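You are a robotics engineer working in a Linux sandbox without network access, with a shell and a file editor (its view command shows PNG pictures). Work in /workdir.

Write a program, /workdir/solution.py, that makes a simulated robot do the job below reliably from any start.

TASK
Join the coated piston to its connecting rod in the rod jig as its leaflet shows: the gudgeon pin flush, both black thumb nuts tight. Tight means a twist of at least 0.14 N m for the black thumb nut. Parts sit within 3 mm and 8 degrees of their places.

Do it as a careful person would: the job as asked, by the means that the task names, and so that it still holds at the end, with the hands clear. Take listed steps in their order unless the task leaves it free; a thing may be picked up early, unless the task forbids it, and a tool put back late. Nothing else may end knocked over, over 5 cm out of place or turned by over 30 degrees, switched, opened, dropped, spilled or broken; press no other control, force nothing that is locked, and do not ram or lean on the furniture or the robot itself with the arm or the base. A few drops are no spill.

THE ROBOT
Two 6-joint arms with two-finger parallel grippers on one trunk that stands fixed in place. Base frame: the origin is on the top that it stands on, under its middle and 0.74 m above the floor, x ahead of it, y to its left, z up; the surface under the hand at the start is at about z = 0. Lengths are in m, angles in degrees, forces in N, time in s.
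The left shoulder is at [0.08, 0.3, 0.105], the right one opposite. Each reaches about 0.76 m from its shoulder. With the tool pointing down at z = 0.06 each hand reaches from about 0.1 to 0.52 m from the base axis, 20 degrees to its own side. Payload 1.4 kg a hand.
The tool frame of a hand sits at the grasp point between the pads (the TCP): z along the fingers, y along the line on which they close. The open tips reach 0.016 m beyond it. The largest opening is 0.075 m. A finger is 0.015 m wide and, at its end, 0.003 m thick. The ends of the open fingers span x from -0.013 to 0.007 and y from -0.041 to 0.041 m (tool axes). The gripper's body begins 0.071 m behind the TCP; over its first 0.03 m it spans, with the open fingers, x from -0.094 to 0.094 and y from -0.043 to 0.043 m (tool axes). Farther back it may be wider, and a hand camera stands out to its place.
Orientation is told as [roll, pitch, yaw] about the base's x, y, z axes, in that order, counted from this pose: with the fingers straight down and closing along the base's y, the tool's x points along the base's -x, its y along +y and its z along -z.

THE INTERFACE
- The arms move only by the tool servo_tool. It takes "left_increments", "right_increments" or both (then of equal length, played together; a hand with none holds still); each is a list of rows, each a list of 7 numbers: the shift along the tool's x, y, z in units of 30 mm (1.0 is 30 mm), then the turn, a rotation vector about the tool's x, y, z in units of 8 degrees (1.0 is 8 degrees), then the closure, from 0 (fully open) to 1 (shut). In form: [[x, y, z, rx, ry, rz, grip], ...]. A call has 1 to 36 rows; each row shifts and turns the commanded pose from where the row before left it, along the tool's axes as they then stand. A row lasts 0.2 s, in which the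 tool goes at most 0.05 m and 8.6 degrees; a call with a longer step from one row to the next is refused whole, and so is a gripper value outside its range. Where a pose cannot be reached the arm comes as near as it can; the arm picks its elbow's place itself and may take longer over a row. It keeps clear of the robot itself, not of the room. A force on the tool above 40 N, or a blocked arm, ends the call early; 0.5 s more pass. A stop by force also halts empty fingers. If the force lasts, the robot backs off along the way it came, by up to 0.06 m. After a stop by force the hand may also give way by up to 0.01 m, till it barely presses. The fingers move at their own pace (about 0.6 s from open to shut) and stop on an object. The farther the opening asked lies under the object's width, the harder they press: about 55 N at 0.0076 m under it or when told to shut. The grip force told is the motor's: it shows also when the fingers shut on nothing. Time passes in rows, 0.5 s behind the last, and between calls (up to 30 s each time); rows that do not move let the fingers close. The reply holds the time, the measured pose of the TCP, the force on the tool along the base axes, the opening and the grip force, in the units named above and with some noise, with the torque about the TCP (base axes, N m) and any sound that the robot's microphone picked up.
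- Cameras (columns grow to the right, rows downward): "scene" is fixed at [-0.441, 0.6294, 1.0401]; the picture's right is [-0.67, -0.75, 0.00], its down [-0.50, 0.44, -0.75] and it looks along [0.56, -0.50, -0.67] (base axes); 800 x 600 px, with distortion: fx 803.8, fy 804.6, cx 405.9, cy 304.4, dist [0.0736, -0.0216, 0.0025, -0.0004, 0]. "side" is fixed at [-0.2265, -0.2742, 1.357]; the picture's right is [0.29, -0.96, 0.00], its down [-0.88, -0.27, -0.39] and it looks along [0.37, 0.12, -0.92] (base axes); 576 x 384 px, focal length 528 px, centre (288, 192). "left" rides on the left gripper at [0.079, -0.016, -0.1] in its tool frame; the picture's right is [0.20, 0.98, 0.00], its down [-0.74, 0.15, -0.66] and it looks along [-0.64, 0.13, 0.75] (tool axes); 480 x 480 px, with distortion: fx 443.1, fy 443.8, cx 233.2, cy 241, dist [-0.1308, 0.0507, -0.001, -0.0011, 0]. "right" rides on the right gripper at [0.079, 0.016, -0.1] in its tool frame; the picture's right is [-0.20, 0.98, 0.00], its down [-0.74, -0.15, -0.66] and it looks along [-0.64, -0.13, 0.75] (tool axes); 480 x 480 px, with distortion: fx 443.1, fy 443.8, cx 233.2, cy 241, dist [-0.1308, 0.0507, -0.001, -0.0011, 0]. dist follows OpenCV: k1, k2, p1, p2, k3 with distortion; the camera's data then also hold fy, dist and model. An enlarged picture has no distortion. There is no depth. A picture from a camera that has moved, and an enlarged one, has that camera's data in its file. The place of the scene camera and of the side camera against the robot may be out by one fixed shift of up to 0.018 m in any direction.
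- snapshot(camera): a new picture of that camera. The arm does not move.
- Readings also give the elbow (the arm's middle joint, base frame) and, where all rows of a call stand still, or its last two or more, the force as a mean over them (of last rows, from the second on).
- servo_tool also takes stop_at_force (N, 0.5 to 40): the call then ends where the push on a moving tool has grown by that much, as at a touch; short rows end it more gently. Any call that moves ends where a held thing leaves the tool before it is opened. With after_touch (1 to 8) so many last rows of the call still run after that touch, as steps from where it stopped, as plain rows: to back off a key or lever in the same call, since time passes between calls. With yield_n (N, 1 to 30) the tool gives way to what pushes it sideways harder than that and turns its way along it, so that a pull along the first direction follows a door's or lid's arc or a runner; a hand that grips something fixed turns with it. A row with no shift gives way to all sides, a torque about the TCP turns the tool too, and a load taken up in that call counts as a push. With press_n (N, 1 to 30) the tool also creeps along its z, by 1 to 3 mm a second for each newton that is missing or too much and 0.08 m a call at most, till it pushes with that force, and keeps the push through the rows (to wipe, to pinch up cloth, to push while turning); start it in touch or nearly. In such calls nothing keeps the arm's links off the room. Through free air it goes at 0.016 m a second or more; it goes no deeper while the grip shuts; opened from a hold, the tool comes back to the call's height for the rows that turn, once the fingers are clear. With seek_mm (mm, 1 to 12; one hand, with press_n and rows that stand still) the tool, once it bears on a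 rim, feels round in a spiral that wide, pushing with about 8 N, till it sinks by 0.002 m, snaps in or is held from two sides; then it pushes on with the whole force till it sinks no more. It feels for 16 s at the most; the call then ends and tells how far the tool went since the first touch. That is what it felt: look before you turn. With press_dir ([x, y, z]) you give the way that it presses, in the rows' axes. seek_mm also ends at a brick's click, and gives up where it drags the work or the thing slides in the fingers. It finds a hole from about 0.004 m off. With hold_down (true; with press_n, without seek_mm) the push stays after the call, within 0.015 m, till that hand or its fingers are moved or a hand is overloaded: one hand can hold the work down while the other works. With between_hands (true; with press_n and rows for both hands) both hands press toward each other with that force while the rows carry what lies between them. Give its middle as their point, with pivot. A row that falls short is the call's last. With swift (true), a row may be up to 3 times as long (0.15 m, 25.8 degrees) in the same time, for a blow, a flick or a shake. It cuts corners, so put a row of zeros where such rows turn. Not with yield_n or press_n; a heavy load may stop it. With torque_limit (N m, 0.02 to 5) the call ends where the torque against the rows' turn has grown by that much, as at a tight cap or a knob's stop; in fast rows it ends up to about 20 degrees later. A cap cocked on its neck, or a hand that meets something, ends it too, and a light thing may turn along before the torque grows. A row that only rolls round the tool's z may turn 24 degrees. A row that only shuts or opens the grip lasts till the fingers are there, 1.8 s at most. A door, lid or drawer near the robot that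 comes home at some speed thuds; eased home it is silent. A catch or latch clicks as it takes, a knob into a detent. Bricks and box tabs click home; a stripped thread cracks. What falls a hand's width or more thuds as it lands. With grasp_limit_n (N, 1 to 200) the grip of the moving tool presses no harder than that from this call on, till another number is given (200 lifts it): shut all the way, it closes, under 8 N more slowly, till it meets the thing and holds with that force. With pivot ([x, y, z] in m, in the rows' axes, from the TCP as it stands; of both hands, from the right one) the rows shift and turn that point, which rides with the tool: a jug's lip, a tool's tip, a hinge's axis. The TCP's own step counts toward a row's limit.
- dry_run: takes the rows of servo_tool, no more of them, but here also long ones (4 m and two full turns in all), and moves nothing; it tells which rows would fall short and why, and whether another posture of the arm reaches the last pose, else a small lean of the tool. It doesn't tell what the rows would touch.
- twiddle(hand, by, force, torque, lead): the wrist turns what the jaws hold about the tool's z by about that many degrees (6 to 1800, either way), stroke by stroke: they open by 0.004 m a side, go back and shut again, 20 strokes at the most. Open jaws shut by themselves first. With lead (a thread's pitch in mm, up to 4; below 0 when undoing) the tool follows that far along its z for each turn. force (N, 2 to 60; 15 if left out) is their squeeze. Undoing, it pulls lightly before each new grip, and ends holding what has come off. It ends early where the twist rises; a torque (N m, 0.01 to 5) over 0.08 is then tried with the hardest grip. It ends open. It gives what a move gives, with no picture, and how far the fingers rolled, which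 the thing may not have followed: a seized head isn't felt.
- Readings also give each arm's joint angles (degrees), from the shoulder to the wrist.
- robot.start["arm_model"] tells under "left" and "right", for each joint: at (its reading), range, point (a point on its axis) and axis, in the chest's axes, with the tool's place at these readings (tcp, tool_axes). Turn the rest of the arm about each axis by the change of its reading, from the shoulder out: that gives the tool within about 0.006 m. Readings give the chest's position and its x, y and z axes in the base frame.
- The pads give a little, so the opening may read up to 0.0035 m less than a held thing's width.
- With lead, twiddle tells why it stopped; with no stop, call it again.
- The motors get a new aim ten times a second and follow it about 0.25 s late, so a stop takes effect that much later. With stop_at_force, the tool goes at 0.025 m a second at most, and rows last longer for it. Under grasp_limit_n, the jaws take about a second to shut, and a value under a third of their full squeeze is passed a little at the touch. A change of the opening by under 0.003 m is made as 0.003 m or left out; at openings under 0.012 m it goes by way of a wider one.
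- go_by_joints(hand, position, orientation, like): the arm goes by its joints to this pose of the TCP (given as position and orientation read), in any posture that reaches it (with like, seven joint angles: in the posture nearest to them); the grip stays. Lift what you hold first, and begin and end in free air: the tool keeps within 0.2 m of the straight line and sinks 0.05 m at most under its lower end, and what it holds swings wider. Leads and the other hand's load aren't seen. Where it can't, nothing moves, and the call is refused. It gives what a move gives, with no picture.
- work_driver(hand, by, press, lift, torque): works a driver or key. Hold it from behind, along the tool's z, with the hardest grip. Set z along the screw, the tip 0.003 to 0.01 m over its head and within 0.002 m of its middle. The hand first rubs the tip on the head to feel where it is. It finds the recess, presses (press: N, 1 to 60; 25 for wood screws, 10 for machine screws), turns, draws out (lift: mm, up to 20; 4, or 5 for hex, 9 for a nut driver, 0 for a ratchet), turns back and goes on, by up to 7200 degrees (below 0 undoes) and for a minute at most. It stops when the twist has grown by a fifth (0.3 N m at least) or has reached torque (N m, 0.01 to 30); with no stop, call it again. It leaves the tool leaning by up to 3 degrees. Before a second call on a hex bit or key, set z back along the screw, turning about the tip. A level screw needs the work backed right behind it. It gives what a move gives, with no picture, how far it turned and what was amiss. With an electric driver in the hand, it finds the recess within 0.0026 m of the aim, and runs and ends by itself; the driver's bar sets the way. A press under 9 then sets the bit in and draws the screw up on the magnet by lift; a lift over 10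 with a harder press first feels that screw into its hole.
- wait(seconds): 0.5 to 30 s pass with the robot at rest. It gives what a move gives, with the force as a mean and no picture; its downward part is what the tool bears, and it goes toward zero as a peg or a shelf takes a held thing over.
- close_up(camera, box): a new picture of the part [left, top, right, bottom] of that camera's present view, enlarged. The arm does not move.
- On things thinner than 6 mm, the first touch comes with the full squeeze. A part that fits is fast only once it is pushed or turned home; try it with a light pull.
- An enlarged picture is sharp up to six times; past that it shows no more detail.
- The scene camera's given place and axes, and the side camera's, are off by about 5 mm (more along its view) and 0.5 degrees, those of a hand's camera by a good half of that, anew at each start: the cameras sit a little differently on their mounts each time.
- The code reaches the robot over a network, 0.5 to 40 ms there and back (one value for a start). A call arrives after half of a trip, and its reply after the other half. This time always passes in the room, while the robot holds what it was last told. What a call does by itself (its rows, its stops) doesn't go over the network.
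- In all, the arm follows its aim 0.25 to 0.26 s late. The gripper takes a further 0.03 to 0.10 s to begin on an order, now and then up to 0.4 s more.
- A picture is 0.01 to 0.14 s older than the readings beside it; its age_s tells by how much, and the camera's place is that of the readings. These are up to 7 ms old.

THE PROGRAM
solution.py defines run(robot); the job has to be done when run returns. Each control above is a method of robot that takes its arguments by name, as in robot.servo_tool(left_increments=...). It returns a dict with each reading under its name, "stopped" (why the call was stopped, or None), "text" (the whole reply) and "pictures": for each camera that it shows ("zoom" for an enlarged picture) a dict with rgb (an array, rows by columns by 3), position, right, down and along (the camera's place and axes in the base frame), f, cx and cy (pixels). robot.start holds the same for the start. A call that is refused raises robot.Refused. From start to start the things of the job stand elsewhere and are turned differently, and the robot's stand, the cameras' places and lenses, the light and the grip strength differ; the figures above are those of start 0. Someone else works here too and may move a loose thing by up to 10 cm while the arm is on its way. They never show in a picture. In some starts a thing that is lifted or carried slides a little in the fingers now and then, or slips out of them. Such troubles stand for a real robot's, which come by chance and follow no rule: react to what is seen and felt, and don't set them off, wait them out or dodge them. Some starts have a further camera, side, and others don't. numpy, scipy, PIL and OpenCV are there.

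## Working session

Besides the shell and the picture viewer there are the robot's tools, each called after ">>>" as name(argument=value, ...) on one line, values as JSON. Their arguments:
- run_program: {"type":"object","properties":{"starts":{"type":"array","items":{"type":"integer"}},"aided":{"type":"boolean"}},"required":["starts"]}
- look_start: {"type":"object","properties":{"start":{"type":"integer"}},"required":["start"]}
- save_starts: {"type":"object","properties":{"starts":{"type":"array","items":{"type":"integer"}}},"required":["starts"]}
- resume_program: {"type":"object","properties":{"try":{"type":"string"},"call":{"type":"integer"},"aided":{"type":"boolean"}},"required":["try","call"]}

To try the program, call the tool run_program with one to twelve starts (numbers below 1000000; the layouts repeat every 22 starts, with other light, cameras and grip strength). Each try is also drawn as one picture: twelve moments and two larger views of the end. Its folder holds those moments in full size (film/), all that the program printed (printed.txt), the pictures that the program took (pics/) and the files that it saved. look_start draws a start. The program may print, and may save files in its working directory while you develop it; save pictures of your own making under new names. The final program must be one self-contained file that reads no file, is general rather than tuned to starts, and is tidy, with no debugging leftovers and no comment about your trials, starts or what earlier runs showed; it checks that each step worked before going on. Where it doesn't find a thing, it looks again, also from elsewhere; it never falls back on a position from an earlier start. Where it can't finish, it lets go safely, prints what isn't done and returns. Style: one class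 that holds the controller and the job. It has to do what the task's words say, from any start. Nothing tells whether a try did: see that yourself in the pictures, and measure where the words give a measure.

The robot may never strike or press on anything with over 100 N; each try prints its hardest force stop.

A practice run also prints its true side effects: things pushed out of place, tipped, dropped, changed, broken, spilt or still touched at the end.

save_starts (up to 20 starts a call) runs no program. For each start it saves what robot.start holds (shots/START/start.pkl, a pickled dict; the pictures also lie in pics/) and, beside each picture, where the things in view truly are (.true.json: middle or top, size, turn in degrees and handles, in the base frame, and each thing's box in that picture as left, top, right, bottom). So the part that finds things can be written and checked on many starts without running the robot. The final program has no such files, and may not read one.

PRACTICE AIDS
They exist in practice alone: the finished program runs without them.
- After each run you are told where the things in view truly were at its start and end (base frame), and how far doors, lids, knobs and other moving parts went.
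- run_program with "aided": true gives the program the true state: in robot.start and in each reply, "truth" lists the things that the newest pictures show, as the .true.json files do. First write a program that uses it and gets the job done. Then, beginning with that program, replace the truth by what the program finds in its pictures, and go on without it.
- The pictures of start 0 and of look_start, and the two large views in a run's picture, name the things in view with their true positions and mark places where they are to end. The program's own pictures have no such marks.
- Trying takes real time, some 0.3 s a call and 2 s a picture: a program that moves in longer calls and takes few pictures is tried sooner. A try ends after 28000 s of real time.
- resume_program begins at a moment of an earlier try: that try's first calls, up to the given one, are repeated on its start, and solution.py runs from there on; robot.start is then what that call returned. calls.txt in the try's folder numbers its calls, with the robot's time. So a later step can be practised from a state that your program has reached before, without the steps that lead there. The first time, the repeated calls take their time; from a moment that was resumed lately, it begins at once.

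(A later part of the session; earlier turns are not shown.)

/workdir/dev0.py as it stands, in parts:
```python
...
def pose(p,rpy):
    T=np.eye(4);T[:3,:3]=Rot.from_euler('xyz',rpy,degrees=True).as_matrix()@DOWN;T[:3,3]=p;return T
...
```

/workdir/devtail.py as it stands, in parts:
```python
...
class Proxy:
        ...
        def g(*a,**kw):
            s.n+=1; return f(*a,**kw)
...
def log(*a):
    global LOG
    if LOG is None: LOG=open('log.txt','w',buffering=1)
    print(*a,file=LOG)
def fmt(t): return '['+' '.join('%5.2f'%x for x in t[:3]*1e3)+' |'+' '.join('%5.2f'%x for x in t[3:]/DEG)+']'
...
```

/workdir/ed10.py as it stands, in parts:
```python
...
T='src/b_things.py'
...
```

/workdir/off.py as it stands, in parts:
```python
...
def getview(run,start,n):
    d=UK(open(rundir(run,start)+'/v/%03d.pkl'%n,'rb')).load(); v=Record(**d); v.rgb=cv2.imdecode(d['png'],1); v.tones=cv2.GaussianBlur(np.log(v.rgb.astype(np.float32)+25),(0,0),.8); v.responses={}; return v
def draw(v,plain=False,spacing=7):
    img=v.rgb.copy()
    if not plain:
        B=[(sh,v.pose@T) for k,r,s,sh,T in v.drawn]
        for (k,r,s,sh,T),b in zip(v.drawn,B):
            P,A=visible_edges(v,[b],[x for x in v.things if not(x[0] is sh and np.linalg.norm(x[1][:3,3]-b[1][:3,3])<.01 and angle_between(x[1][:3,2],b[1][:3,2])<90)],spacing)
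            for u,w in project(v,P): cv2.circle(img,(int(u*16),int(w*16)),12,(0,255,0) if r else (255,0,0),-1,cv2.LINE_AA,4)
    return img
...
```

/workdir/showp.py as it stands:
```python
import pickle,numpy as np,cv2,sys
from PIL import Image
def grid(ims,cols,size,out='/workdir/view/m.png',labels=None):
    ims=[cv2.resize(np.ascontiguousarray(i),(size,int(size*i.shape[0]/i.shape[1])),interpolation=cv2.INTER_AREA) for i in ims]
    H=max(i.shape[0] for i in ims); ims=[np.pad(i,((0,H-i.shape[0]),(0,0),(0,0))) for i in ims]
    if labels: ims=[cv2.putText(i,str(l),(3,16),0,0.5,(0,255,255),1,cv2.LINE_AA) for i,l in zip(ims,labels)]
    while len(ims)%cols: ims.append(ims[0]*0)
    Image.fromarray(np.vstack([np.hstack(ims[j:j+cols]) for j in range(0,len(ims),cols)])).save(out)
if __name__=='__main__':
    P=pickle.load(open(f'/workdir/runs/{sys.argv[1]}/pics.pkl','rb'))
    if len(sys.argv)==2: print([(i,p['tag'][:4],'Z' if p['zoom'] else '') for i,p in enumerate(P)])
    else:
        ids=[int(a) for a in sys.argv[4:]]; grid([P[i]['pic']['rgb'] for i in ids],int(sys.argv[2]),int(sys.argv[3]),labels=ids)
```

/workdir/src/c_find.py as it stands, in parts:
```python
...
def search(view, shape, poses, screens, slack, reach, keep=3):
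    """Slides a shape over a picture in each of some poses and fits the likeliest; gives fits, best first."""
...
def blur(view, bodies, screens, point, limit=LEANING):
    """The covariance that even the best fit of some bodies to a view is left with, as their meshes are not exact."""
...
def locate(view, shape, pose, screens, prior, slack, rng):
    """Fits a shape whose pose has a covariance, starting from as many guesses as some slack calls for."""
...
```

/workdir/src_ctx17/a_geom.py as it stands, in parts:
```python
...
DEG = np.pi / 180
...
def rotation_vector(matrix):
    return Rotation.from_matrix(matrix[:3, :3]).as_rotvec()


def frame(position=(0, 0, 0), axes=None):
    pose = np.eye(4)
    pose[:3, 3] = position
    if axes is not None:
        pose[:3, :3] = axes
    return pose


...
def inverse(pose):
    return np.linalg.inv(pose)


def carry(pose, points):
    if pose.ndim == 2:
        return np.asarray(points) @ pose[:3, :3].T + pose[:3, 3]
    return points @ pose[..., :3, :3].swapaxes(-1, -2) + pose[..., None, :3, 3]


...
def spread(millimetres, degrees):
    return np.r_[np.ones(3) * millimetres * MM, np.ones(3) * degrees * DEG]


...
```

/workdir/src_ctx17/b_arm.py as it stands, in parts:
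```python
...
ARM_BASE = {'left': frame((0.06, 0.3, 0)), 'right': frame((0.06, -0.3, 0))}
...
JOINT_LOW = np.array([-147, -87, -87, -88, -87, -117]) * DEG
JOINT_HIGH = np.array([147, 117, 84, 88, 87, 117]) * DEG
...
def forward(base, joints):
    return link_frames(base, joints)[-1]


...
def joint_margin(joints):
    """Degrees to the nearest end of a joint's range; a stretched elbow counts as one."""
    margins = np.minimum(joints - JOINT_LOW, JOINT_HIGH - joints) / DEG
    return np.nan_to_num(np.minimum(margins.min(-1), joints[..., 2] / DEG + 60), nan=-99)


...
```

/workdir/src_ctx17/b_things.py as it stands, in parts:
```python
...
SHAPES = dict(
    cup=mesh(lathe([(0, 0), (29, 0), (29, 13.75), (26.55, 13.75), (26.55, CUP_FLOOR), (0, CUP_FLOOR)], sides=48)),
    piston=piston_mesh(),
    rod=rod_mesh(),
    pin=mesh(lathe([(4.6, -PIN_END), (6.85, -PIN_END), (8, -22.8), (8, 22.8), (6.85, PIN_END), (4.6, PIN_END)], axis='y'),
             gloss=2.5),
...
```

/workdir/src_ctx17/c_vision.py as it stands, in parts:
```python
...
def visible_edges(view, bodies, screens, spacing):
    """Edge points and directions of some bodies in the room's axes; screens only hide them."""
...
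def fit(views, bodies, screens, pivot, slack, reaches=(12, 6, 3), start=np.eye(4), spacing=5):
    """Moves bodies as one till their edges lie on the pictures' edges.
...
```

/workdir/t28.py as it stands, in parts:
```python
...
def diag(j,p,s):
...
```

```bash
cd /workdir; python off.py 50 4 360 750473:174,178,180,182,184,186,188,190,192,194,200,206,205,207,208,212
```

```text
(no output)
```

View /workdir/view/m.png

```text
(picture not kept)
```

```bash
cd /workdir; sed -n 60,297p src/f_move.py
```

```text
            tool = forward(ARM_BASE[hand], aim)
            orientation = Rotation.from_matrix(tool[:3, :3] @ DOWN).as_euler('xyz', degrees=True)
            with suppress(self.robot.Refused):
                self.note(self.robot.go_by_joints(hand=hand, position=tool[:3, 3].tolist(), orientation=orientation.tolist(),
                                                  like=list(self.readings[hand + '_joint angles'])))
            arm.command = aim

    def rows(self, hand, start, aims):
        tools = forward(ARM_BASE[hand], np.array([start, *aims]))
        steps = inverse(tools[:-1]) @ tools[1:]
        return [[*(step[:3, 3] / 0.03).tolist(), *(rotation_vector(step) / DEG / 8).tolist(), self.arms[hand].grip]
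                for step in steps]

    def play(self, hand, aims, **options):
        """Sends the arm through joint aims, given as readings; tells whether it ran them all."""
        arm = self.arms[hand]
        self.anchor(hand)
        path = [arm.command]
        for aim in np.clip(aims, JOINT_LOW, JOINT_HIGH):
            step = np.abs(self.rows(hand, path[-1], [aim])[0][:6])
            count = int(max(np.linalg.norm(step[:3]) / 1.5, np.linalg.norm(step[3:]))) + 1
            path += list(np.linspace(path[-1], aim, count + 1)[1:])
        for first in range(1, len(path), 36):
            aims = path[first:first + 36]
            reply = self.note(self.robot.servo_tool(**{hand + '_increments': self.rows(hand, arm.command, aims)}, **options))
            arm.command = aims[-1]
            if reply['stopped'] or any('out of reach' in key for key in reply):
                arm.command = None
                return False
        return True

    def sag(self, hand, joints):
        """How much an arm's aims have to lie beyond where it is to rest: what its load needs and what has been learnt."""
        arm = self.arms[hand]
        if not arm.load:
            return arm.sag
        middle = carry(forward(arm.base, joints) @ arm.hold, arm.load.shape.middle)
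        return arm.sag + KINDS[arm.load.kind].weight * joint_effects(arm.base, joints, middle)[2] / STIFFNESS

    def glide(self, hand, path, free=True, push=0, **options):
        """Follows a row of joint angles, leading each joint by its friction and a push; in free air it learns their sag."""
        arm, aims = self.arms[hand], []
        last = self.joints(hand)
        for joints in path:
            moving = np.abs(joints - last) > 0.08 * DEG
            arm.sides, last = np.where(moving, np.sign(joints - last), arm.sides), np.where(moving, joints, last)
            trailing = np.abs(path[-1] - last) > 0.08 * DEG
            rest = joints - self.offsets(hand) + self.sag(hand, joints)
            aims.append(rest + push + arm.sides * np.where(moving | trailing, LAG, PRELOAD))
        goal = path[-1] - self.offsets(hand)
        if not self.play(hand, [*aims, aims[-1], aims[-1], rest + arm.sides * PRELOAD], **options):
            return False
        learning = 0.4 * moving * (free | (BREAKS == 0) & (len(path) == 1) & ~np.any(push))
        arm.sag = np.clip(arm.sag + learning * np.clip(goal - arm.read, -DEG, DEG), -MOST_SAG, MOST_SAG)
        return True

    def glide_afresh(self, hand, path):
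        """Glides from a newly set command, so that the small errors of many rows don't add up."""
        self.arms[hand].command = None
        return self.glide(hand, path)

    def pulse(self, hand, wanted):
        """Breaks some joints loose for one small step, and learns from it how large a pulse that takes."""
        arm = self.arms[hand]
        self.anchor(hand)
        before, sign, which = arm.read, np.sign(wanted), ((wanted < 0).astype(int), np.arange(6))
        rest = np.where(BREAKS, before + self.sag(hand, self.joints(hand)), arm.command)
        excess = wanted / PULSE_GAIN / np.hypot(1, PULSE_GROWTH * wanted)
        done = self.play(hand, [rest + sign * arm.breaks[which] + excess, rest + wanted / 2])
        moved = sign * (arm.read - before)
        least = np.where(moved < 0.04 * DEG, 0.1, -0.15) * BREAKS
        change = np.clip(0.5 * (np.abs(wanted) - moved) / PULSE_GAIN, least, 0.3 * BREAKS)
        arm.breaks[which] = np.clip(arm.breaks[which] + change * np.abs(sign), 0, 2.5 * BREAKS)
        return done

    def error(self, hand, goal, point, tolerance):
        """How far a point of the tool is from where a pose has it, in tolerances along and about the jig's axes."""
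        return self.scales(tolerance) @ gap_at(point, self.tool(hand), goal)

    def scales(self, tolerance):
        return block_diag(*[self.jig.pose[:3, :3].T] * 2) / tolerance[:, None]

    def settle(self, hand, goal, point, tolerance, free=True, tries=20):
        """Brings the tool to a pose by pulses; tells whether it got there. It gives up where longer steps fall short."""
        arm, held_up = self.arms[hand], 0
        learnt = arm.breaks.copy(), arm.sag
        for _ in range(tries):
            gap, start = self.error(hand, goal, point, tolerance), self.joints(hand)
            if np.linalg.norm(gap) < 1 or held_up > 2 * free:
                break
            wanted = steadiest_move(self.scales(tolerance) @ joint_effects(arm.base, start, point), gap)
            if np.abs(wanted).max() > DEG or np.abs(wanted[BREAKS == 0]).max() > 0.15 * DEG:
                wanted *= np.abs(wanted) > BREAKS / 3
                held_up += 3 * (not self.glide(hand, [start + wanted], free))
                held_up += np.abs(start + wanted - self.joints(hand)).max() > 0.8 * DEG
            else:
                held_up += 3 * (not self.pulse(hand, wanted * (BREAKS > 0)))
        there = np.linalg.norm(self.error(hand, goal, point, tolerance)) < 1
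        if not there and (held_up > 2 or not free):
            arm.breaks, arm.sag = learnt
        return there

    def advance(self, hand, goal, point, tolerance, free, way, force):
        """Takes a short step along a way, with a force added if it sticks; tells whether the tool came on."""
        def left():
            return gap_at(point, self.tool(hand), goal)[:3] @ way

        enough = max(1.2 * MM, left() - MM)
        self.settle(hand, goal, point, tolerance, free, 16 if free else 8)
        if left() > enough and force:
            push = force * way @ joint_effects(self.arms[hand].base, self.joints(hand), point)[:3] / STIFFNESS
            self.shift(hand, goal, 8 * MM, False, push)
        return left() < enough

    def straight(self, hand, goal, length):
        """Tool poses on the straight line to a goal, about a length apart."""
        start = self.tool(hand)
        twist = pose_twist(inverse(start) @ goal)
        count = int(np.linalg.norm(twist * FINE_WEIGHTS) / length) + 1
        return np.array([start @ twist_pose(twist * k / count) for k in range(1, count + 1)])

    def shift(self, hand, goal, length=4 * MM, free=True, push=0):
        """Glides on a straight line to a pose of the tool, about a length a row."""
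        path = backward(self.arms[hand].base, self.straight(hand, goal, length))
        return (self.margin(hand, path) > -3).all() and self.glide(hand, path, free, push)

    def set_grip(self, hand, opening, **options):
        arm = self.arms[hand]
        self.anchor(hand)
        arm.grip = float(np.clip(1 - opening / WIDEST, 0, 1))
        self.play(hand, [arm.command] * 3, **options)

    # ------------------------------------------------------------ keeping clear

    def bodies(self, hand):
        arm = self.arms[hand]
        return arm_bodies(hand, arm.base, self.joints(hand), arm.opening)

    def trunk(self):
        shift = np.mean([arm.errors[SHIFT] for arm in self.arms.values()], axis=0)
        return [(MAST, frame(shift))] + [(BASE_PLATE, arm.base) for arm in self.arms.values()]

    def things(self, *without):
        """The jig and the parts, as far as they have been found, as bodies."""
        return [(thing.shape, thing.pose) for thing in [self.jig, *self.parts]
                if thing.pose is not None and not any(thing is other for other in without)]

    def obstacles(self, hand, limit=0.03, without=(), others=None):
        """The distance field of what a hand keeps from; others stand for the other arm. The robot shies from itself."""
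        mast, *plates = self.trunk()
        things = [*self.room.values(), *plates, *self.things(self.arms[hand].load, *without)]
        robot = [mast, *(self.bodies(OTHER[hand]) if others is None else others)]
        fields = (distance_field(body_points(things, 2 * MM), limit),
                  distance_field(body_points(robot, 10 * MM), limit, SHYNESS))
        return lambda points, caution: np.minimum(*(field(points, caution) for field in fields))

    def clearance(self, hand, joints, obstacles, opening, close=False):
        """For each set of joint angles, how far the arm keeps from obstacles, the table and itself.

        Close to the work, the load is left out, the fingertips may come nearer to the table, and the room counts the
        less the farther it is from them."""
        arm = self.arms[hand]
        frames = link_frames(arm.base, np.nan_to_num(joints))
        bodies = hand_bodies(np.eye(4), opening) + [(CAMERA_BODY[hand], np.eye(4))]
        links = np.concatenate([carry(frames[k], points) for k, points in LINK_POINTS.items()], axis=1)
        if close:
            fine, coarse = body_points(bodies[:2], 3 * MM), body_points(bodies[:2], 4.5 * MM)
            groups = [(fine[fine[:, 2] > -8 * MM], 1), (coarse[coarse[:, 2] < -8 * MM], 1.6),
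                      (body_points(bodies[2:], 8 * MM), 2.5)]
        else:
            bodies += [(arm.load.shape, arm.hold)] if arm.load else []
            groups = [(body_points(bodies, 14 * MM), 1)]
        room = [np.linalg.norm(frames[4][:, :2, 3] - arm.base[:2, 3], axis=1) - 0.07]
        groups = [(carry(frames[-1], points), caution) for points, caution in groups]
        for points, caution in groups + [(links, 1 + 4 * close)]:
            room += [obstacles(points, caution).min(1), (points[..., 2].min(1) + close * 1.7 * MM) / caution]
        for link, length, radius in ((0, 0.14, 0.06), (1, 0.29, 0.055)):
            local = carry(inverse(frames[link]) @ frames[-1], body_points(bodies, 0.03))
            local[..., 2] -= np.clip(local[..., 2], 0, length)
            room.append(np.linalg.norm(local, axis=2).min(1) - radius)
        return np.min(room, axis=0)

    def route(self, hand, goal, margin):
        """A clear way through the air to some joint angles, as joint angles in short steps, or None."""
        start, opening, obstacles = self.joints(hand), self.arms[hand].opening, self.obstacles(hand)
        ends = np.array([start, goal])
        room = self.clearance(hand, ends, obstacles, opening)
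        tight = room - 0.2 * np.abs(room) - MM

        def clear(joints):
            away = np.abs((joints[:, None] - ends) * LEVERS).sum(2)
            needed = np.minimum((tight + 0.1 * away).min(1), margin)
            return (self.clearance(hand, joints, obstacles, opening) >= needed)

        nodes, refused = ends, []
        for spread in (0, 8, 15, 25, 40):
            shares = self.rng.choice([0, 0, 0.25, 0.5, 0.75, 1, 1], (4 * spread, 1))
            lifts = self.rng.uniform(0, 1, (4 * spread, 6)) * [0, -1.5, -1, 1, 0, 0]
            new = start + shares * (goal - start) + spread * DEG * (lifts + self.rng.normal(0, 0.5, lifts.shape))
            new = new[self.margin(hand, new) > 2]
            nodes = np.r_[nodes, new[clear(new)]] if len(new) else nodes
            lengths = np.linalg.norm((nodes[:, None] - nodes) * LEVERS, axis=2) + 0.01
            for _ in range(60):
                for a, b in refused:
                    lengths[a, b] = lengths[b, a] = 0
                before = dijkstra(lengths, indices=1, return_predecessors=True)[1]
                if before[0] < 0:
                    break
                legs, a = {}, 0
                while a != 1:
                    legs[a, before[a]] = joint_steps(nodes[a], nodes[before[a]], 0.02)
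                    a = before[a]
                blocked = [leg for leg, steps in legs.items() if not clear(steps).all()]
                if not blocked:
                    return np.concatenate([joint_steps(nodes[a], nodes[b], 0.06) for a, b in legs])
                refused += blocked
        return None

    def travel(self, hand, goal):
        if np.abs(goal - self.joints(hand)).max() < 1.5 * DEG:
            return True
        for margin in (0.025, 0.025, 0.015, 0.008):
            path = self.route(hand, goal, margin)
            if path is not None and self.glide_afresh(hand, path):
                return True
        return False

    def viewpoints(self, hand, point, distances, elevations, count=1500, others=None):
        """Joint angles from which the hand's camera has a point in clear view, above the fingers."""
        arm = self.arms[hand]
        angles = np.c_[self.rng.uniform(-180, 180, count), 90 - self.rng.uniform(*elevations, count),
                       self.rng.uniform(-180, 180, count)]
        cameras = np.tile(np.eye(4), (count, 1, 1))
        cameras[:, :3, :3] = Rotation.from_euler('ZYZ', angles, degrees=True).as_matrix() @ DOWN
        cameras[:, :3, 3] = point - cameras[:, :3, 2] * self.rng.uniform(*distances, (count, 1))
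        joints = backward(arm.base, cameras @ turned(EX, -11) @ inverse(arm.mount))
        joints = joints[self.margin(hand, joints) > 5]
        return joints[self.clearance(hand, joints, self.obstacles(hand, others=others), arm.opening) > 0.025]
```

```bash
cd /workdir; cat > t147.py <<'E'
from off import *
P=pickle.load(open('runs/050_start750473/pulses.pkl','rb'))
idx=[i for i,p in enumerate(P) if p[8]=='pin']
print(idx[0],idx[-1])
for i in range(idx[-1]-14,idx[-1]+3):
    h,b,c,aims,n,read,br,q,load,F,M=P[i]
    T0=forward(ARM_BASE[h],b); T=forward(ARM_BASE[h],read); A=forward(ARM_BASE[h],aims[-1])
    print(i,h,n,load,'from',T0[:3,3]*1e3,'to',T[:3,3]*1e3,'aim',A[:3,3]*1e3,'q',np.array(q),'F',F,'margin %.1f'%joint_margin(read))
print(JOINT_LOW/DEG,JOINT_HIGH/DEG)
E
python t147.py; ls runs/050_start750473/film; grep -n "close_up" runs/050_start750473/calls.txt | sed -n 1,2p; sed -n 1,3p runs/050_start750473/calls.txt | cut -c1-200
```

```text
183 294
280 right 4 pin from [340.52 -68.87  38.45] to [339.96 -69.81  38.68] aim [341.95 -73.19  38.66] q [ 53.9  13.7   0.  115.3  32.  112.2 -42.9] F [-2.0, -3.4, -0.6] margin 56.0
281 right 4 pin from [339.96 -69.81  38.68] to [338.64 -68.18  38.09] aim [338.74 -66.52  36.3 ] q [ 54.6  14.    0.  115.3  31.8 113.1 -42.9] F [-1.9, -3.4, 0.0] margin 56.2
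282 right 4 pin from [338.64 -68.18  38.09] to [339.39 -68.07  37.59] aim [340.8  -68.89  36.72] q [ 54.9  14.5   0.  115.2  31.7 114.1 -42.9] F [0.1, -0.2, 0.6] margin 56.3
283 right 4 pin from [339.39 -68.07  37.59] to [340.52 -69.21  38.17] aim [343.12 -73.14  38.31] q [ 54.3  14.3   0.  115.   32.1 113.1 -42.9] F [-2.4, 2.4, 1.0] margin 55.9
284 right 4 pin from [340.52 -69.21  38.17] to [340.57 -69.54  38.25] aim [342.81 -73.33  37.75] q [ 54.2  14.2   0.  115.   32.1 113.1 -42.9] F [-3.7, 1.0, 0.0] margin 55.9
285 right 4 pin from [340.57 -69.54  38.25] to [340.17 -68.97  38.31] aim [340.71 -68.89  40.46] q [ 54.3  14.2   0.  115.   32.1 113.  -43. ] F [-0.3, 1.0, -0.4] margin 55.9
286 left 20 None from [422.4   18.97 162.21] to [296.55 301.17 270.23] aim [298.71 302.2  269.85] q [ -0.5 -15.2   0.   84.6  81.7  88.4  -4.6] F [-1.6, -0.8, -1.1] margin 6.3
287 right 17 pin from [340.01 -68.78  38.38] to [337.25 -62.85  37.93] aim [339.11 -24.84  43.  ] q [ 56.7  21.3   0.  106.3  41.9 117.8 -38. ] F [-0.4, -8.8, -0.3] margin 46.1
288 right 30 pin from [337.25 -62.85  37.93] to [ 185.19 -377.86   59.35] aim [ 186.64 -379.23   59.71] q [-26.2 -18.2   0.  134.5  65.2  84.3 -45.4] F [-1.9, 1.7, -0.4] margin 22.8
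289 right 11 pin from [ 185.19 -377.86   59.35] to [ 187.02 -375.93   31.53] aim [ 185.71 -377.95   30.54] q [-26.3 -15.3   0.  139.1  58.3  83.2 -46.1] F [1.4, -0.1, 1.6] margin 29.7
290 right 6 pin from [ 187.02 -375.93   31.53] to [ 184.82 -377.09   21.45] aim [ 184.79 -377.99   21.69] q [-26.4 -14.1   0.  140.9  55.9  83.8 -45.9] F [2.5, -0.1, 0.9] margin 32.1
291 right 4 pin from [ 184.82 -377.09   21.45] to [ 184.95 -377.14   18.74] aim [ 184.64 -377.8    17.77] q [-26.5 -14.3   0.  141.6  54.9  83.7 -46. ] F [1.2, 1.5, 2.3] margin 32.4
292 right 2 pin from [ 184.95 -377.14   18.74] to [ 184.94 -377.04   18.21] aim [ 184.84 -378.1    18.41] q [-26.5 -13.7   0.  141.4  55.   83.7 -46. ] F [3.3, -0.5, -0.6] margin 32.6
293 right 2 pin from [ 184.94 -377.04   18.21] to [ 186.64 -375.63   18.12] aim [ 185.5  -378.03   18.34] q [-26.4 -13.8   0.  141.4  54.8  83.1 -46. ] F [-0.3, 0.7, -0.8] margin 32.6
294 right 3 pin from [ 186.64 -375.63   18.12] to [ 186.36 -375.94   18.1 ] aim [ 185.5  -378.03   18.34] q [-26.4 -13.8   0.  141.4  54.8  83.2 -46. ] F [1.2, -0.2, -0.5] margin 32.6
295 right 18 None from [ 186.36 -375.94   18.1 ] to [ 188.28 -378.34   63.99] aim [ 187.02 -378.98   62.9 ] q [-26.8 -17.5   0.  132.9  66.4  83.2 -46.5] F [-1.0, 0.3, 0.4] margin 21.6
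296 right 15 None from [ 188.28 -378.34   63.99] to [ 298.72 -289.03  267.74] aim [ 296.65 -288.84  268.79] q [ -0.3 -14.2   0.   84.5  81.9  86.1   1.7] F [0.2, -1.8, -0.3] margin 6.1
[-147.  -87.  -87.  -88.  -87. -117.] [147. 117.  84.  88.  87. 117.]
00_0s.png
01_36s.png
02_90s.png
03_163s.png
04_254s.png
05_349s.png
06_582s.png
07_760s.png
08_941s.png
09_1163s.png
10_1357s.png
11_1655s.png
25:25 35.9 s close_up
26:26 37.6 s close_up
1 1.6 s go_by_joints
2 4.5 s servo_tool
3 5.3 s go_by_joints
```

```bash
cd /workdir; sed -n 108,165p src/b_things.py; cat > t148.py <<'E'
import glob,re,os,numpy as np
rows=[]
for d in sorted(glob.glob('runs/04[2-9]_start*')+glob.glob('runs/050_start*')):
    if not os.path.exists(d+'/log.txt'): continue
    L=open(d+'/log.txt').read().split('\n')
    i=[k for k,l in enumerate(L) if l.startswith('STEP rod True')]
    if not i: continue
    i=i[0]
    f=lambda l:np.array([float(x) for x in re.findall(r'-?\d+\.\d+',l[l.index('['):])])
    pis,rod=f(L[i+2]),f(L[i+3])
    j=[k for k in range(i,len(L)) if L[k].startswith(' thread piston 48')]
    if not j: continue
    j=j[0]; hand=[l for l in L[i:j] if l.startswith('PICK pin')][-1].split()[4]
    way=[l for l in L[i:j] if l.startswith('PICK pin')][-1].split('way')[1][:14]
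    n=0;g=[];cur=None;end='';low=0;looks=0
    for l in L[j:]:
        m=re.match(r'  #\d+ \w \[ *(-?[\d.]+) +(-?[\d.]+) +(-?[\d.]+) *\|',l)
        if m: cur=abs(float(m[2])); looks+=1
        m=re.search(r' pin\*? \d+/(\d+) ([\d.]+)',l)
        if m and float(m[2])>8: low+=1
        if 'SHOVE' in l: n+=1; g.append(round(cur))
        if l.startswith('TROUBLE'): end=l; break
        if l.startswith('  grip'): break
    rows.append((n,d[5:],hand,way,rod[5]-pis[5],rod[0]-pis[0],rod[2]-pis[2],looks,low,g,end[8:]))
rows.sort(key=lambda r:-r[0])
for r in rows[:34]: print('%d %-16s %-5s %s yaw %5.2f x %5.2f z %5.2f looks %d wild %d'%r[:9],*r[9:])
A=np.array([(r[0],abs(r[4]),abs(r[5]),r[8]) for r in rows]); print(len(A),np.corrcoef(A.T)[0].round(2),np.percentile(A[:,1],[25,50,75,90]).round(2),np.bincount(A[:,0].astype(int)))
print([ (r[1],r[8]) for r in rows if r[8]>1])
E
python t148.py
```

```text
LEANS = dict(cup=14, piston=20, rod=14, pin=20, shell=20, spool=20, cap=26, nut=13)
FALLS = dict(shell=(0, 8), cap=(0, 6))
PARTS = ('cup', 'piston', 'rod', 'shell', 'shell', 'spool', 'cap', 'pin', 'nut', 'nut')


def gate(mate, contact, lead, millimetres, degrees):
    return Record(mate=mate, contact=contact * MM, lead=lead * MM, fit=spread(millimetres, degrees))


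def step(name, kind, place, run, gates, drop=1, ways=(EZ,), back=BACK_OFF):
    return [Record(name=name, kind=kind, place=place, way=way, run=run * MM, drop=drop * MM, back=back,
                   gates=[Record(point=-each.lead * way @ place[:3, :3], **vars(each)) for each in gates]) for way in ways]


def above(height, aside=0):
    return frame((aside * MM, 0, height * MM))


# The leaflet's steps, each with its ways. A part's place is given in the jig's axes. It comes in along a way (the run,
# mm) and is let go the drop (mm) short of its place. At a gate, so many mm short of its place, it meets a close fit with
# a mate: there a point that leads it by so many mm has to be lined up within so many mm and degrees, in the jig's axes.
CUP_SEAT = PLATE + 0.4
SMALL_END = CUP_SEAT + CUP_FLOOR + BORE
BIG_END = SMALL_END + ROD_LENGTH
STUD_GATE = gate('rod', STUD_LENGTH - CAP_BLOCK, 0, (0.4, 0.4, 0.8), (2, 2, 6))
STEPS = [step('cup', 'cup', above(CUP_SEAT), 101, [gate('jig', 2.7, 0, (0.4, 0.4, 0.8), (0.8, 0.8, 6))], 0.3),
         step('piston', 'piston', above(CUP_SEAT + CUP_FLOOR), 99, [gate('cup', 11.5, 0, (0.5, 0.5, 0.8), 0.9)]),
         step('rod', 'rod', above(SMALL_END), 50,
              [gate('piston', 22.7, 11, (1.2, 0.4, 0.8), 1.1), gate('jig', 10.3, -52, (0.4, 0.7, 0.8), 0.8),
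               gate('piston', 3.3, 11, (2.5, 0.35, 0.8), (1, 1.5, 2))]),
         step('gudgeon pin', 'pin', above(SMALL_END), 65,
              [gate('piston', 48.2, PIN_END, (0.6, 1, 0.6), (0.9, 6, 0.9))], 20, (EY, -EY)),
         step('lower shell', 'shell', above(BIG_END - 0.5), 56, [gate('rod', 10.8, 10, (1, 0.3, 0.8), (1, 1.5, 0.7))]),
         step('journal', 'spool', above(BIG_END - 1), 52, [gate('lower shell', 8.8, 0, (1, 0.35, 0.8), (0.9, 6, 0.9))]),
         step('upper shell', 'shell', above(BIG_END - 0.4) @ OVERTURNED, 38,
              [gate('journal', 8, 0, (1, 0.35, 0.8), (1, 1.5, 0.9))], 4),
         step('cap', 'cap', above(BIG_END), 42,
              [gate('rod', STUD_LENGTH, 0, (0.35, 0.35, 0.8), (0.8, 0.6, 0.5)),
               gate('upper shell', 8.7, 0, (0.8, 0.35, 0.8), (1.2, 1, 1))], 4),
         step('near nut', 'nut', above(BIG_END + CAP_BLOCK, -STUD), 23, [STUD_GATE], 7, back=6 * MM),
         step('far nut', 'nut', above(BIG_END + CAP_BLOCK, STUD), 23, [STUD_GATE], 7, back=6 * MM)]

# The mates that tell only where they are, and whose turn they share. The bearing's parts are centred on the rod before
# they are let go, so that their plays don't add up.
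GUIDES = dict(cup='jig', shell='rod', spool='rod')
CENTRING = Record(mate='rod', contact=0, point=np.zeros(3), fit=spread((2, 0.25, 2), (2, 6, 2)))
PUSH_GATE = Record(mate='piston', point=np.zeros(3), fit=spread((1, 0.4, 1), (0.8, 2, 3)))
FLUSH, NEARLY_FLUSH, PUSH_OPENING = 0.7 * MM, 5.5 * MM, 13 * MM
CIRCLE = np.array([turned(EY, angle)[:3, 0] for angle in range(0, 360, 9)])
SHOVE, HARDEST_SHOVE = 2, 10
NUT_OPENING, OVER_NUT, THREAD_START = 30 * MM, 18 * MM, 5 * MM
NUT_SQUEEZE, STROKES, TIGHT = 35, 40, 0.25
ATTEMPTS, LEGS = 9, 5
HOVER, ENTERED = 1.5 * MM, 1.2 * MM
NUDGES = [np.array(signs) * size for size in (1.5, 3)
          for signs in ((0, 0, 0), (0, 0, 0), (1, 1, 1), (-1, -1, -1), (1, -1, -1), (-1, 1, 1))]


9 043_start1048    right  [-0. -1. -0.] yaw -1.72 x  0.94 z  0.30 looks 32 wild 1 [45, 39, 32, 34, 32, 34, 32, 32, 32] the gudgeon pin did not go home
8 050_start750473  right  [0. 1. 0.] cp yaw -1.98 x  0.75 z  0.30 looks 32 wild 8 [26, 26, 23, 23, 23, 23, 23, 23] the gudgeon pin did not go home
5 042_start1036    right  [0. 1. 0.] cp yaw  0.63 x  0.30 z -0.09 looks 20 wild 0 [44, 45, 44, 45, 45] the gudgeon pin did not go home
5 049_start452290  right  [-0. -1. -0.] yaw -2.23 x  0.58 z -0.03 looks 30 wild 0 [32, 32, 30, 31, 30] the gudgeon pin did not go home
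4 043_start42      right  [0. 1. 0.] cp yaw  0.62 x  0.07 z  0.19 looks 18 wild 0 [47, 30, 29, 24] 
3 042_start1034    right  [0. 1. 0.] cp yaw -1.40 x  0.83 z  0.31 looks 28 wild 0 [30, 30, 30] 
3 043_start1042    right  [0. 1. 0.] cp yaw  1.83 x -0.25 z -0.12 looks 22 wild 0 [32, 30, 23] 
3 045_start1062    right  [0. 1. 0.] cp yaw -0.99 x  0.24 z -0.02 looks 22 wild 2 [42, 32, 21] 
3 049_start692297  right  [0. 1. 0.] cp yaw -1.58 x  0.11 z  0.18 looks 32 wild 1 [29, 28, 29] 
3 050_start502271  left   [-0. -1. -0.] yaw -0.18 x  0.05 z  0.26 looks 32 wild 0 [43, 29, 28] 
2 042_start1040    right  [0. 1. 0.] cp yaw -1.28 x  0.36 z  0.10 looks 20 wild 0 [44, 34] 
2 043_start65      right  [0. 1. 0.] cp yaw -3.00 x  0.04 z  0.02 looks 20 wild 1 [31, 24] 
2 044_start1047    right  [0. 1. 0.] cp yaw -2.16 x  0.35 z  0.02 looks 16 wild 1 [45, 35] the pin was lost from sight
2 044_start1055    right  [0. 1. 0.] cp yaw -1.30 x  1.24 z  0.24 looks 20 wild 0 [30, 22] 
2 045_start1059    right  [-0. -1. -0.] yaw -1.94 x -0.14 z  0.01 looks 18 wild 0 [31, 24] 
2 045_start1060    right  [0. 1. 0.] cp yaw -1.81 x  0.78 z  0.44 looks 20 wild 1 [39, 31] 
2 045_start1069    right  [0. 1. 0.] cp yaw -0.20 x  0.37 z -0.08 looks 20 wild 0 [30, 26] 
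2 045_start1070    left   [-0. -1. -0.] yaw -0.12 x -0.63 z  0.47 looks 20 wild 0 [29, 24] 
2 047_start901233  right  [0. 1. 0.] cp yaw -2.47 x  0.65 z  0.20 looks 24 wild 0 [30, 23] 
2 047_start901918  right  [0. 1. 0.] cp yaw -0.38 x -0.69 z -0.12 looks 22 wild 1 [30, 30] 
2 048_start251020  right  [0. 1. 0.] cp yaw -0.79 x -0.15 z -0.22 looks 18 wild 0 [30, 23] 
2 048_start321669  right  [0. 1. 0.] cp yaw -1.36 x -0.52 z  0.47 looks 20 wild 0 [30, 26] 
2 048_start463221  left   [-0. -1. -0.] yaw -2.98 x  0.96 z  0.49 looks 10 wild 0 [46, 44] the gudgeon pin has jammed
2 049_start264928  right  [0. 1. 0.] cp yaw -0.61 x -0.02 z  0.09 looks 16 wild 0 [43, 30] 
2 049_start463221  left   [-0. -1. -0.] yaw -2.35 x  0.98 z  0.32 looks 22 wild 0 [46, 44] 
2 050_start24089   right  [0. 1. 0.] cp yaw -2.38 x  0.99 z  0.39 looks 18 wild 1 [30, 27] 
2 050_start37057   right  [0. 1. 0.] cp yaw -1.11 x  0.34 z  0.25 looks 18 wild 0 [29, 24] 
2 050_start553636  right  [0. 1. 0.] cp yaw -1.68 x  0.64 z  0.24 looks 20 wild 0 [30, 24] 
2 050_start593890  right  [0. 1. 0.] cp yaw -1.56 x  0.57 z -0.05 looks 18 wild 0 [31, 25] 
1 042_start1096    right  [0. 1. 0.] cp yaw -2.28 x  0.05 z -0.24 looks 22 wild 0 [31] 
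1 042_start20      right  [0. 1. 0.] cp yaw -0.44 x  0.69 z  0.02 looks 16 wild 0 [32] 
1 043_start1041    right  [0. 1. 0.] cp yaw -2.14 x  1.08 z  0.26 looks 20 wild 0 [31] 
1 043_start1044    right  [0. 1. 0.] cp yaw -2.52 x -0.10 z  0.44 looks 50 wild 1 [21] 
1 043_start21      right  [0. 1. 0.] cp yaw  0.35 x -0.16 z  0.35 looks 28 wild 0 [46] 
95 [1.   0.15 0.06 0.38] [0.48 1.06 2.02 2.51] [34 32 19  5  1  2  0  0  1  1]
[('050_start750473', 8), ('045_start1062', 2), ('044_start1049', 3), ('045_start1063', 2), ('042_start1038', 3), ('043_start1053', 2), ('050_start538961', 2)]
```

```bash
cd /workdir; cat > t149.py <<'E'
from off import *
for d in sorted(glob.glob('runs/03[5-9]_start*')+glob.glob('runs/04[0-9]_start*')+glob.glob('runs/050_start*')):
    if not os.path.exists(d+'/pulses.pkl'): continue
    T=open(d+'/log.txt').read()
    tr=[l[8:] for l in T.split('\n') if l.startswith('TROUBLE') and any(k in l for k in('jammed','go home','go in','lost from','slid'))]
    if not tr: continue
    P=pickle.load(open(d+'/pulses.pkl','rb')); out=[]
    for i,p in enumerate(P):
        h,b,c,aims,n,read,br,q,load,F,M=p
        if not load or n<8: continue
        T0=forward(ARM_BASE[h],b); T1=forward(ARM_BASE[h],read); A=forward(ARM_BASE[h],aims[-1])
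        move=(A-T0)[:3,3]*1e3; lag=np.linalg.norm((A-T1)[:3,3])*1e3
        if np.linalg.norm(rotation_vector(A@inverse(T0)))<4*DEG and ((load=='pin' and abs(move[1])>14 and abs(move[2])<10 and abs(move[0])<8) or (load!='pin' and lag>9)): out.append('%s n%d %s lag %.0f'%(load,n,move.round(),lag))
    print(d[5:],tr,out)
E
python t149.py
```

```text
042_start1035 ['the gudgeon pin has jammed', 'the pin was lost from sight'] ['piston n14 [ -0.  -3. -22.] lag 14', 'piston n8 [-0. -3. -5.] lag 10', 'rod n8 [ 1. -2.  4.] lag 17', 'pin n15 [-1. 37.  6.] lag 2', 'pin n16 [-1. 40.  6.] lag 3']
042_start1036 ['the gudgeon pin did not go home'] ['rod n14 [-3. -2. 45.] lag 9', 'rod n8 [ 1. -4.  8.] lag 20', 'pin n10 [-0. 21.  3.] lag 3']
042_start21 ['the cup has slid in the fingers', 'the cup has slid in the fingers', 'the cup has slid in the fingers', 'the cup has slid in the fingers', 'the cup has slid in the fingers', 'the cup has slid in the fingers', 'the cup has slid in the fingers', 'the cup has slid in the fingers'] ['cup n11 [  2.   5. -22.] lag 10', 'cup n12 [  2.   2. -23.] lag 9', 'cup n12 [  4.  -2. -23.] lag 10', 'cup n9 [ -1.   4. -19.] lag 18', 'cup n9 [ -2.   2. -22.] lag 22', 'cup n9 [ -3.   1. -26.] lag 26', 'cup n9 [ -3.   0. -26.] lag 27', 'cup n9 [ -3.   0. -26.] lag 27', 'cup n9 [ -3.  -0. -26.] lag 27', 'cup n9 [ -3.  -0. -26.] lag 26', 'cup n9 [ -3.  -0. -26.] lag 27', 'cup n9 [ -4.  -0. -26.] lag 27', 'cup n12 [  1.   3. -22.] lag 9', 'cup n9 [ -1.   2. -19.] lag 18', 'cup n9 [ -2.   2. -23.] lag 22', 'cup n9 [ -3.   1. -26.] lag 26', 'cup n9 [ -3.   1. -26.] lag 27', 'cup n9 [ -4.   1. -26.] lag 27', 'cup n9 [ -2.  -2. -26.] lag 27', 'cup n9 [ -3.  -1. -27.] lag 27', 'cup n12 [  2.  -1. -22.] lag 9', 'cup n9 [  0.   4. -19.] lag 18', 'cup n9 [ -1.   2.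 -22.] lag 22', 'cup n9 [ -2.   1. -26.] lag 25', 'cup n9 [ -2.   1. -27.] lag 26', 'cup n9 [ -3.   1. -27.] lag 27', 'cup n9 [ -3.   1. -26.] lag 27', 'cup n9 [ -3.   1. -26.] lag 27', 'cup n9 [ -3.   1. -26.] lag 27']
043_start1048 ['the gudgeon pin did not go home', 'the gudgeon pin did not go home'] ['cup n14 [ 1. -1. 40.] lag 9', 'piston n14 [ -3.  -8. -25.] lag 15', 'piston n14 [  3.  -4. -21.] lag 14', 'rod n14 [ 2. -1. 49.] lag 10', 'rod n14 [ 1. -3. 48.] lag 13', 'pin n14 [  2. -31.   3.] lag 5', 'pin n14 [ 2. 34.  5.] lag 4']
043_start1053 ['the shell has slid in the fingers'] ['rod n13 [ 1. -0. 45.] lag 10']
044_start1045 ['the gudgeon pin has jammed'] []
044_start1047 ['the pin was lost from sight'] ['piston n14 [ -1.  -4. -25.] lag 12', 'rod n14 [ 3. -2. 46.] lag 11', 'rod n8 [5. 1. 1.] lag 18', 'pin n14 [ 0. 35.  3.] lag 1']
045_start1063 ['the pin was lost from sight'] ['rod n14 [-2. -1. 44.] lag 9', 'pin n18 [-2. 46.  5.] lag 3', 'cap n14 [ 0.  3. 48.] lag 12']
045_start1065 ['the shell has slid in the fingers'] ['cap n14 [ 3. -2. 46.] lag 10']
048_start457894 ['the rod has slid in the fingers'] ['piston n14 [ -2.  -4. -25.] lag 10', 'piston n14 [  1.  -3. -23.] lag 10', 'rod n19 [ 2. -0. 61.] lag 11', 'rod n13 [-3.  4. 49.] lag 14', 'rod n9 [ 3.  1. -4.] lag 13']
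048_start463221 ['the gudgeon pin has jammed'] ['piston n14 [ -3.  -5. -24.] lag 10', 'piston n14 [  6.  -1. -23.] lag 9', 'pin n10 [ -2. -22.  10.] lag 1']
049_start452290 ['the gudgeon pin did not go home'] ['piston n14 [ -2.  -6. -22.] lag 15', 'piston n13 [  2.  -2. -16.] lag 15', 'rod n13 [ 2.  0. 49.] lag 9', 'pin n14 [  6. -33.   6.] lag 3']
049_start704139 ['the gudgeon pin has jammed'] ['piston n14 [ -2.  -5. -25.] lag 10', 'piston n14 [  1.  -4. -25.] lag 11', 'pin n16 [-1. 41.  5.] lag 3', 'cap n14 [ 3.  1. 47.] lag 10']
050_start553636 ['the rod did not go in', 'the rod has jammed'] ['piston n14 [  7.   1. -25.] lag 11', 'piston n13 [ -2.  -5. -23.] lag 13', 'rod n16 [-0. -3. 57.] lag 17', 'rod n8 [ 2. -1.  5.] lag 21', 'piston n14 [ 1. -2. 45.] lag 10', 'piston n14 [-0.  3. 44.] lag 10']
050_start750473 ['the gudgeon pin did not go home'] ['pin n17 [-1. 44.  5.] lag 38']
```

```bash
cd /workdir; cat > t150.py <<'E'
from off import *
solution.LOG=open('/dev/null','w')
sh=SHAPES['pin']; rng=np.random.default_rng(0); ims=[];lab=[]
for n in (178,180,182,184,186,188,190,192):
    v=getview(50,750473,n); pose=v.pose@[x for x in v.drawn if x[0]=='pin'][-1][4]
    scr=[x for x in v.things if x[0] is not sh]; mid=carry(pose,sh.middle)
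    c=len(visible_edges(v,[(sh,pose)],scr,4)[0])
    B=blur(v,[(sh,pose)],scr,mid,spread(3,3))
    prior=B+np.diag(spread(0.5,0.5)**2)
    f=fit([v],[(sh,pose)],scr,frame(mid),prior,(7,4,3),np.eye(4),4)
    g=locate(v,sh,pose,scr,prior,spread(1,1),rng)
    print(n,c,'blur',fmt(np.sqrt(np.diag(B))),'fit %.2f/%d'%(f.score,f.count),fmt(f.twist),'locate %.2f/%d'%(g.score,g.count),fmt(g.twist))
    v.drawn=[('pin',True,0,sh,inverse(v.pose)@g.move@pose)]; v.things=scr; ims.append(draw(v,spacing=4)); lab.append(str(n))
grid(ims,4,360,labels=lab)
E
python t150.py; grep -n "pin" src/b_models.py src/b_things.py | head -30; grep -n "gloss" src/*.py
```

```text
178 106 blur [ 5.99  4.72  9.05 | 2.59  3.00  2.03] fit 0.57/126 [ 3.33  3.39  4.84 |-0.76  0.21  0.30] locate 0.62/89 [-4.18 -3.37 -5.77 |-0.97  0.13  0.32]
180 62 blur [ 6.05  5.53  9.15 | 2.66  3.00  2.10] fit 0.60/53 [-4.08 -3.05 -6.29 | 0.44  0.04 -0.58] locate 0.61/53 [-4.13 -3.09 -6.35 | 0.36  0.04 -0.53]
182 55 blur [ 6.06  5.65  9.18 | 2.71  3.00  2.24] fit 0.52/48 [-2.82 -2.46 -5.25 |-0.05  0.06 -0.79] locate 0.60/55 [ 0.48 -0.02 -0.37 | 0.13 -0.01  2.01]
184 49 blur [ 6.00  5.74  9.19 | 2.76  3.00  2.36] fit 0.56/48 [-0.19 -0.18 -0.28 | 1.17 -0.03  1.52] locate 0.56/48 [-0.19 -0.18 -0.28 | 1.17 -0.03  1.52]
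186 41 blur [ 6.04  5.84  9.20 | 2.81  3.00  2.51] fit 0.49/41 [ 0.35 -0.06 -0.33 | 1.00 -0.04  1.82] locate 0.56/21 [-10.50 -8.36 -15.87 | 1.10  0.25  1.32]
188 34 blur [ 5.98  6.17  9.12 | 2.90  2.99  2.72] fit 0.50/33 [ 0.07 -0.23 -0.59 | 0.49 -0.02  0.13] locate 0.53/33 [-0.08 -0.33 -0.77 | 0.38 -0.01 -0.01]
190 32 blur [ 5.96  6.25  9.14 | 2.91  3.00  2.72] fit 0.47/33 [ 0.39  0.39  0.69 |-0.56  0.04 -0.13] locate 0.47/33 [ 0.39  0.39  0.69 |-0.56  0.04 -0.13]
192 52 blur [ 5.97  5.69  8.94 | 2.68  3.00  2.44] fit 0.48/31 [-3.27 -2.50 -3.80 |-0.25  0.05 -0.66] locate 0.55/34 [-3.06 -5.91 -3.51 | 1.61 -0.12 -1.50]
src/b_things.py:62:    pin=mesh(lathe([(4.6, -PIN_END), (6.85, -PIN_END), (8, -22.8), (8, 22.8), (6.85, PIN_END), (4.6, PIN_END)], axis='y'),
src/b_things.py:90:    pin=Record(colour='white', alike=ROUND_Y, rests=[UPRIGHT], rare=[ON_FACE], slack=LEANING, weight=0.5, squeeze=40,
src/b_things.py:103:SPARE_GRIPS = dict(cup=[((0, 0, 4), EY, 58.5)], rod=[((24, 0, 67), EY, 15.5)], pin=[((0, 0, 0), EY, 49)],
src/b_things.py:108:LEANS = dict(cup=14, piston=20, rod=14, pin=20, shell=20, spool=20, cap=26, nut=13)
src/b_things.py:110:PARTS = ('cup', 'piston', 'rod', 'shell', 'shell', 'spool', 'cap', 'pin', 'nut', 'nut')
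src/b_things.py:138:         step('gudgeon pin', 'pin', above(SMALL_END), 65,
src/b_things.py:196:def pinch_width(shape, tool, width):
src/b_things.py:222:                pinch = pinch_width(SHAPES[kind], tool, width * MM)
src/b_things.py:223:                if pinch < (width + 3) * MM:
src/b_things.py:225:                    found.append((tool, pinch, merit))
src/b_things.py:245:    """The ways in which the fingertips can stand against the pin's end, astride its hole, in the form of grasps."""
src/a_geom.py:169:def mesh(*solids, gloss=1.0):
src/a_geom.py:189:    return Record(gloss=gloss, points=points, faces=faces, normals=normals, areas=areas, edges=edges[keep],
src/b_things.py:63:             gloss=2.5),
src/c_find.py:118:    radius, gloss = max((shape.radius, shape.gloss) for shape, _ in bodies)
src/c_find.py:119:    effects = edge_jacobian(view, frame(point), points, edge_pixels(view, points, along)[1]) / (gloss * EDGE_ERROR * scale)
src/c_find.py:120:    depth = np.r_[sight, 0, 0, 0] * (0.15 if radius >= JIG.radius else 0.4) * gloss * MM / radius
```

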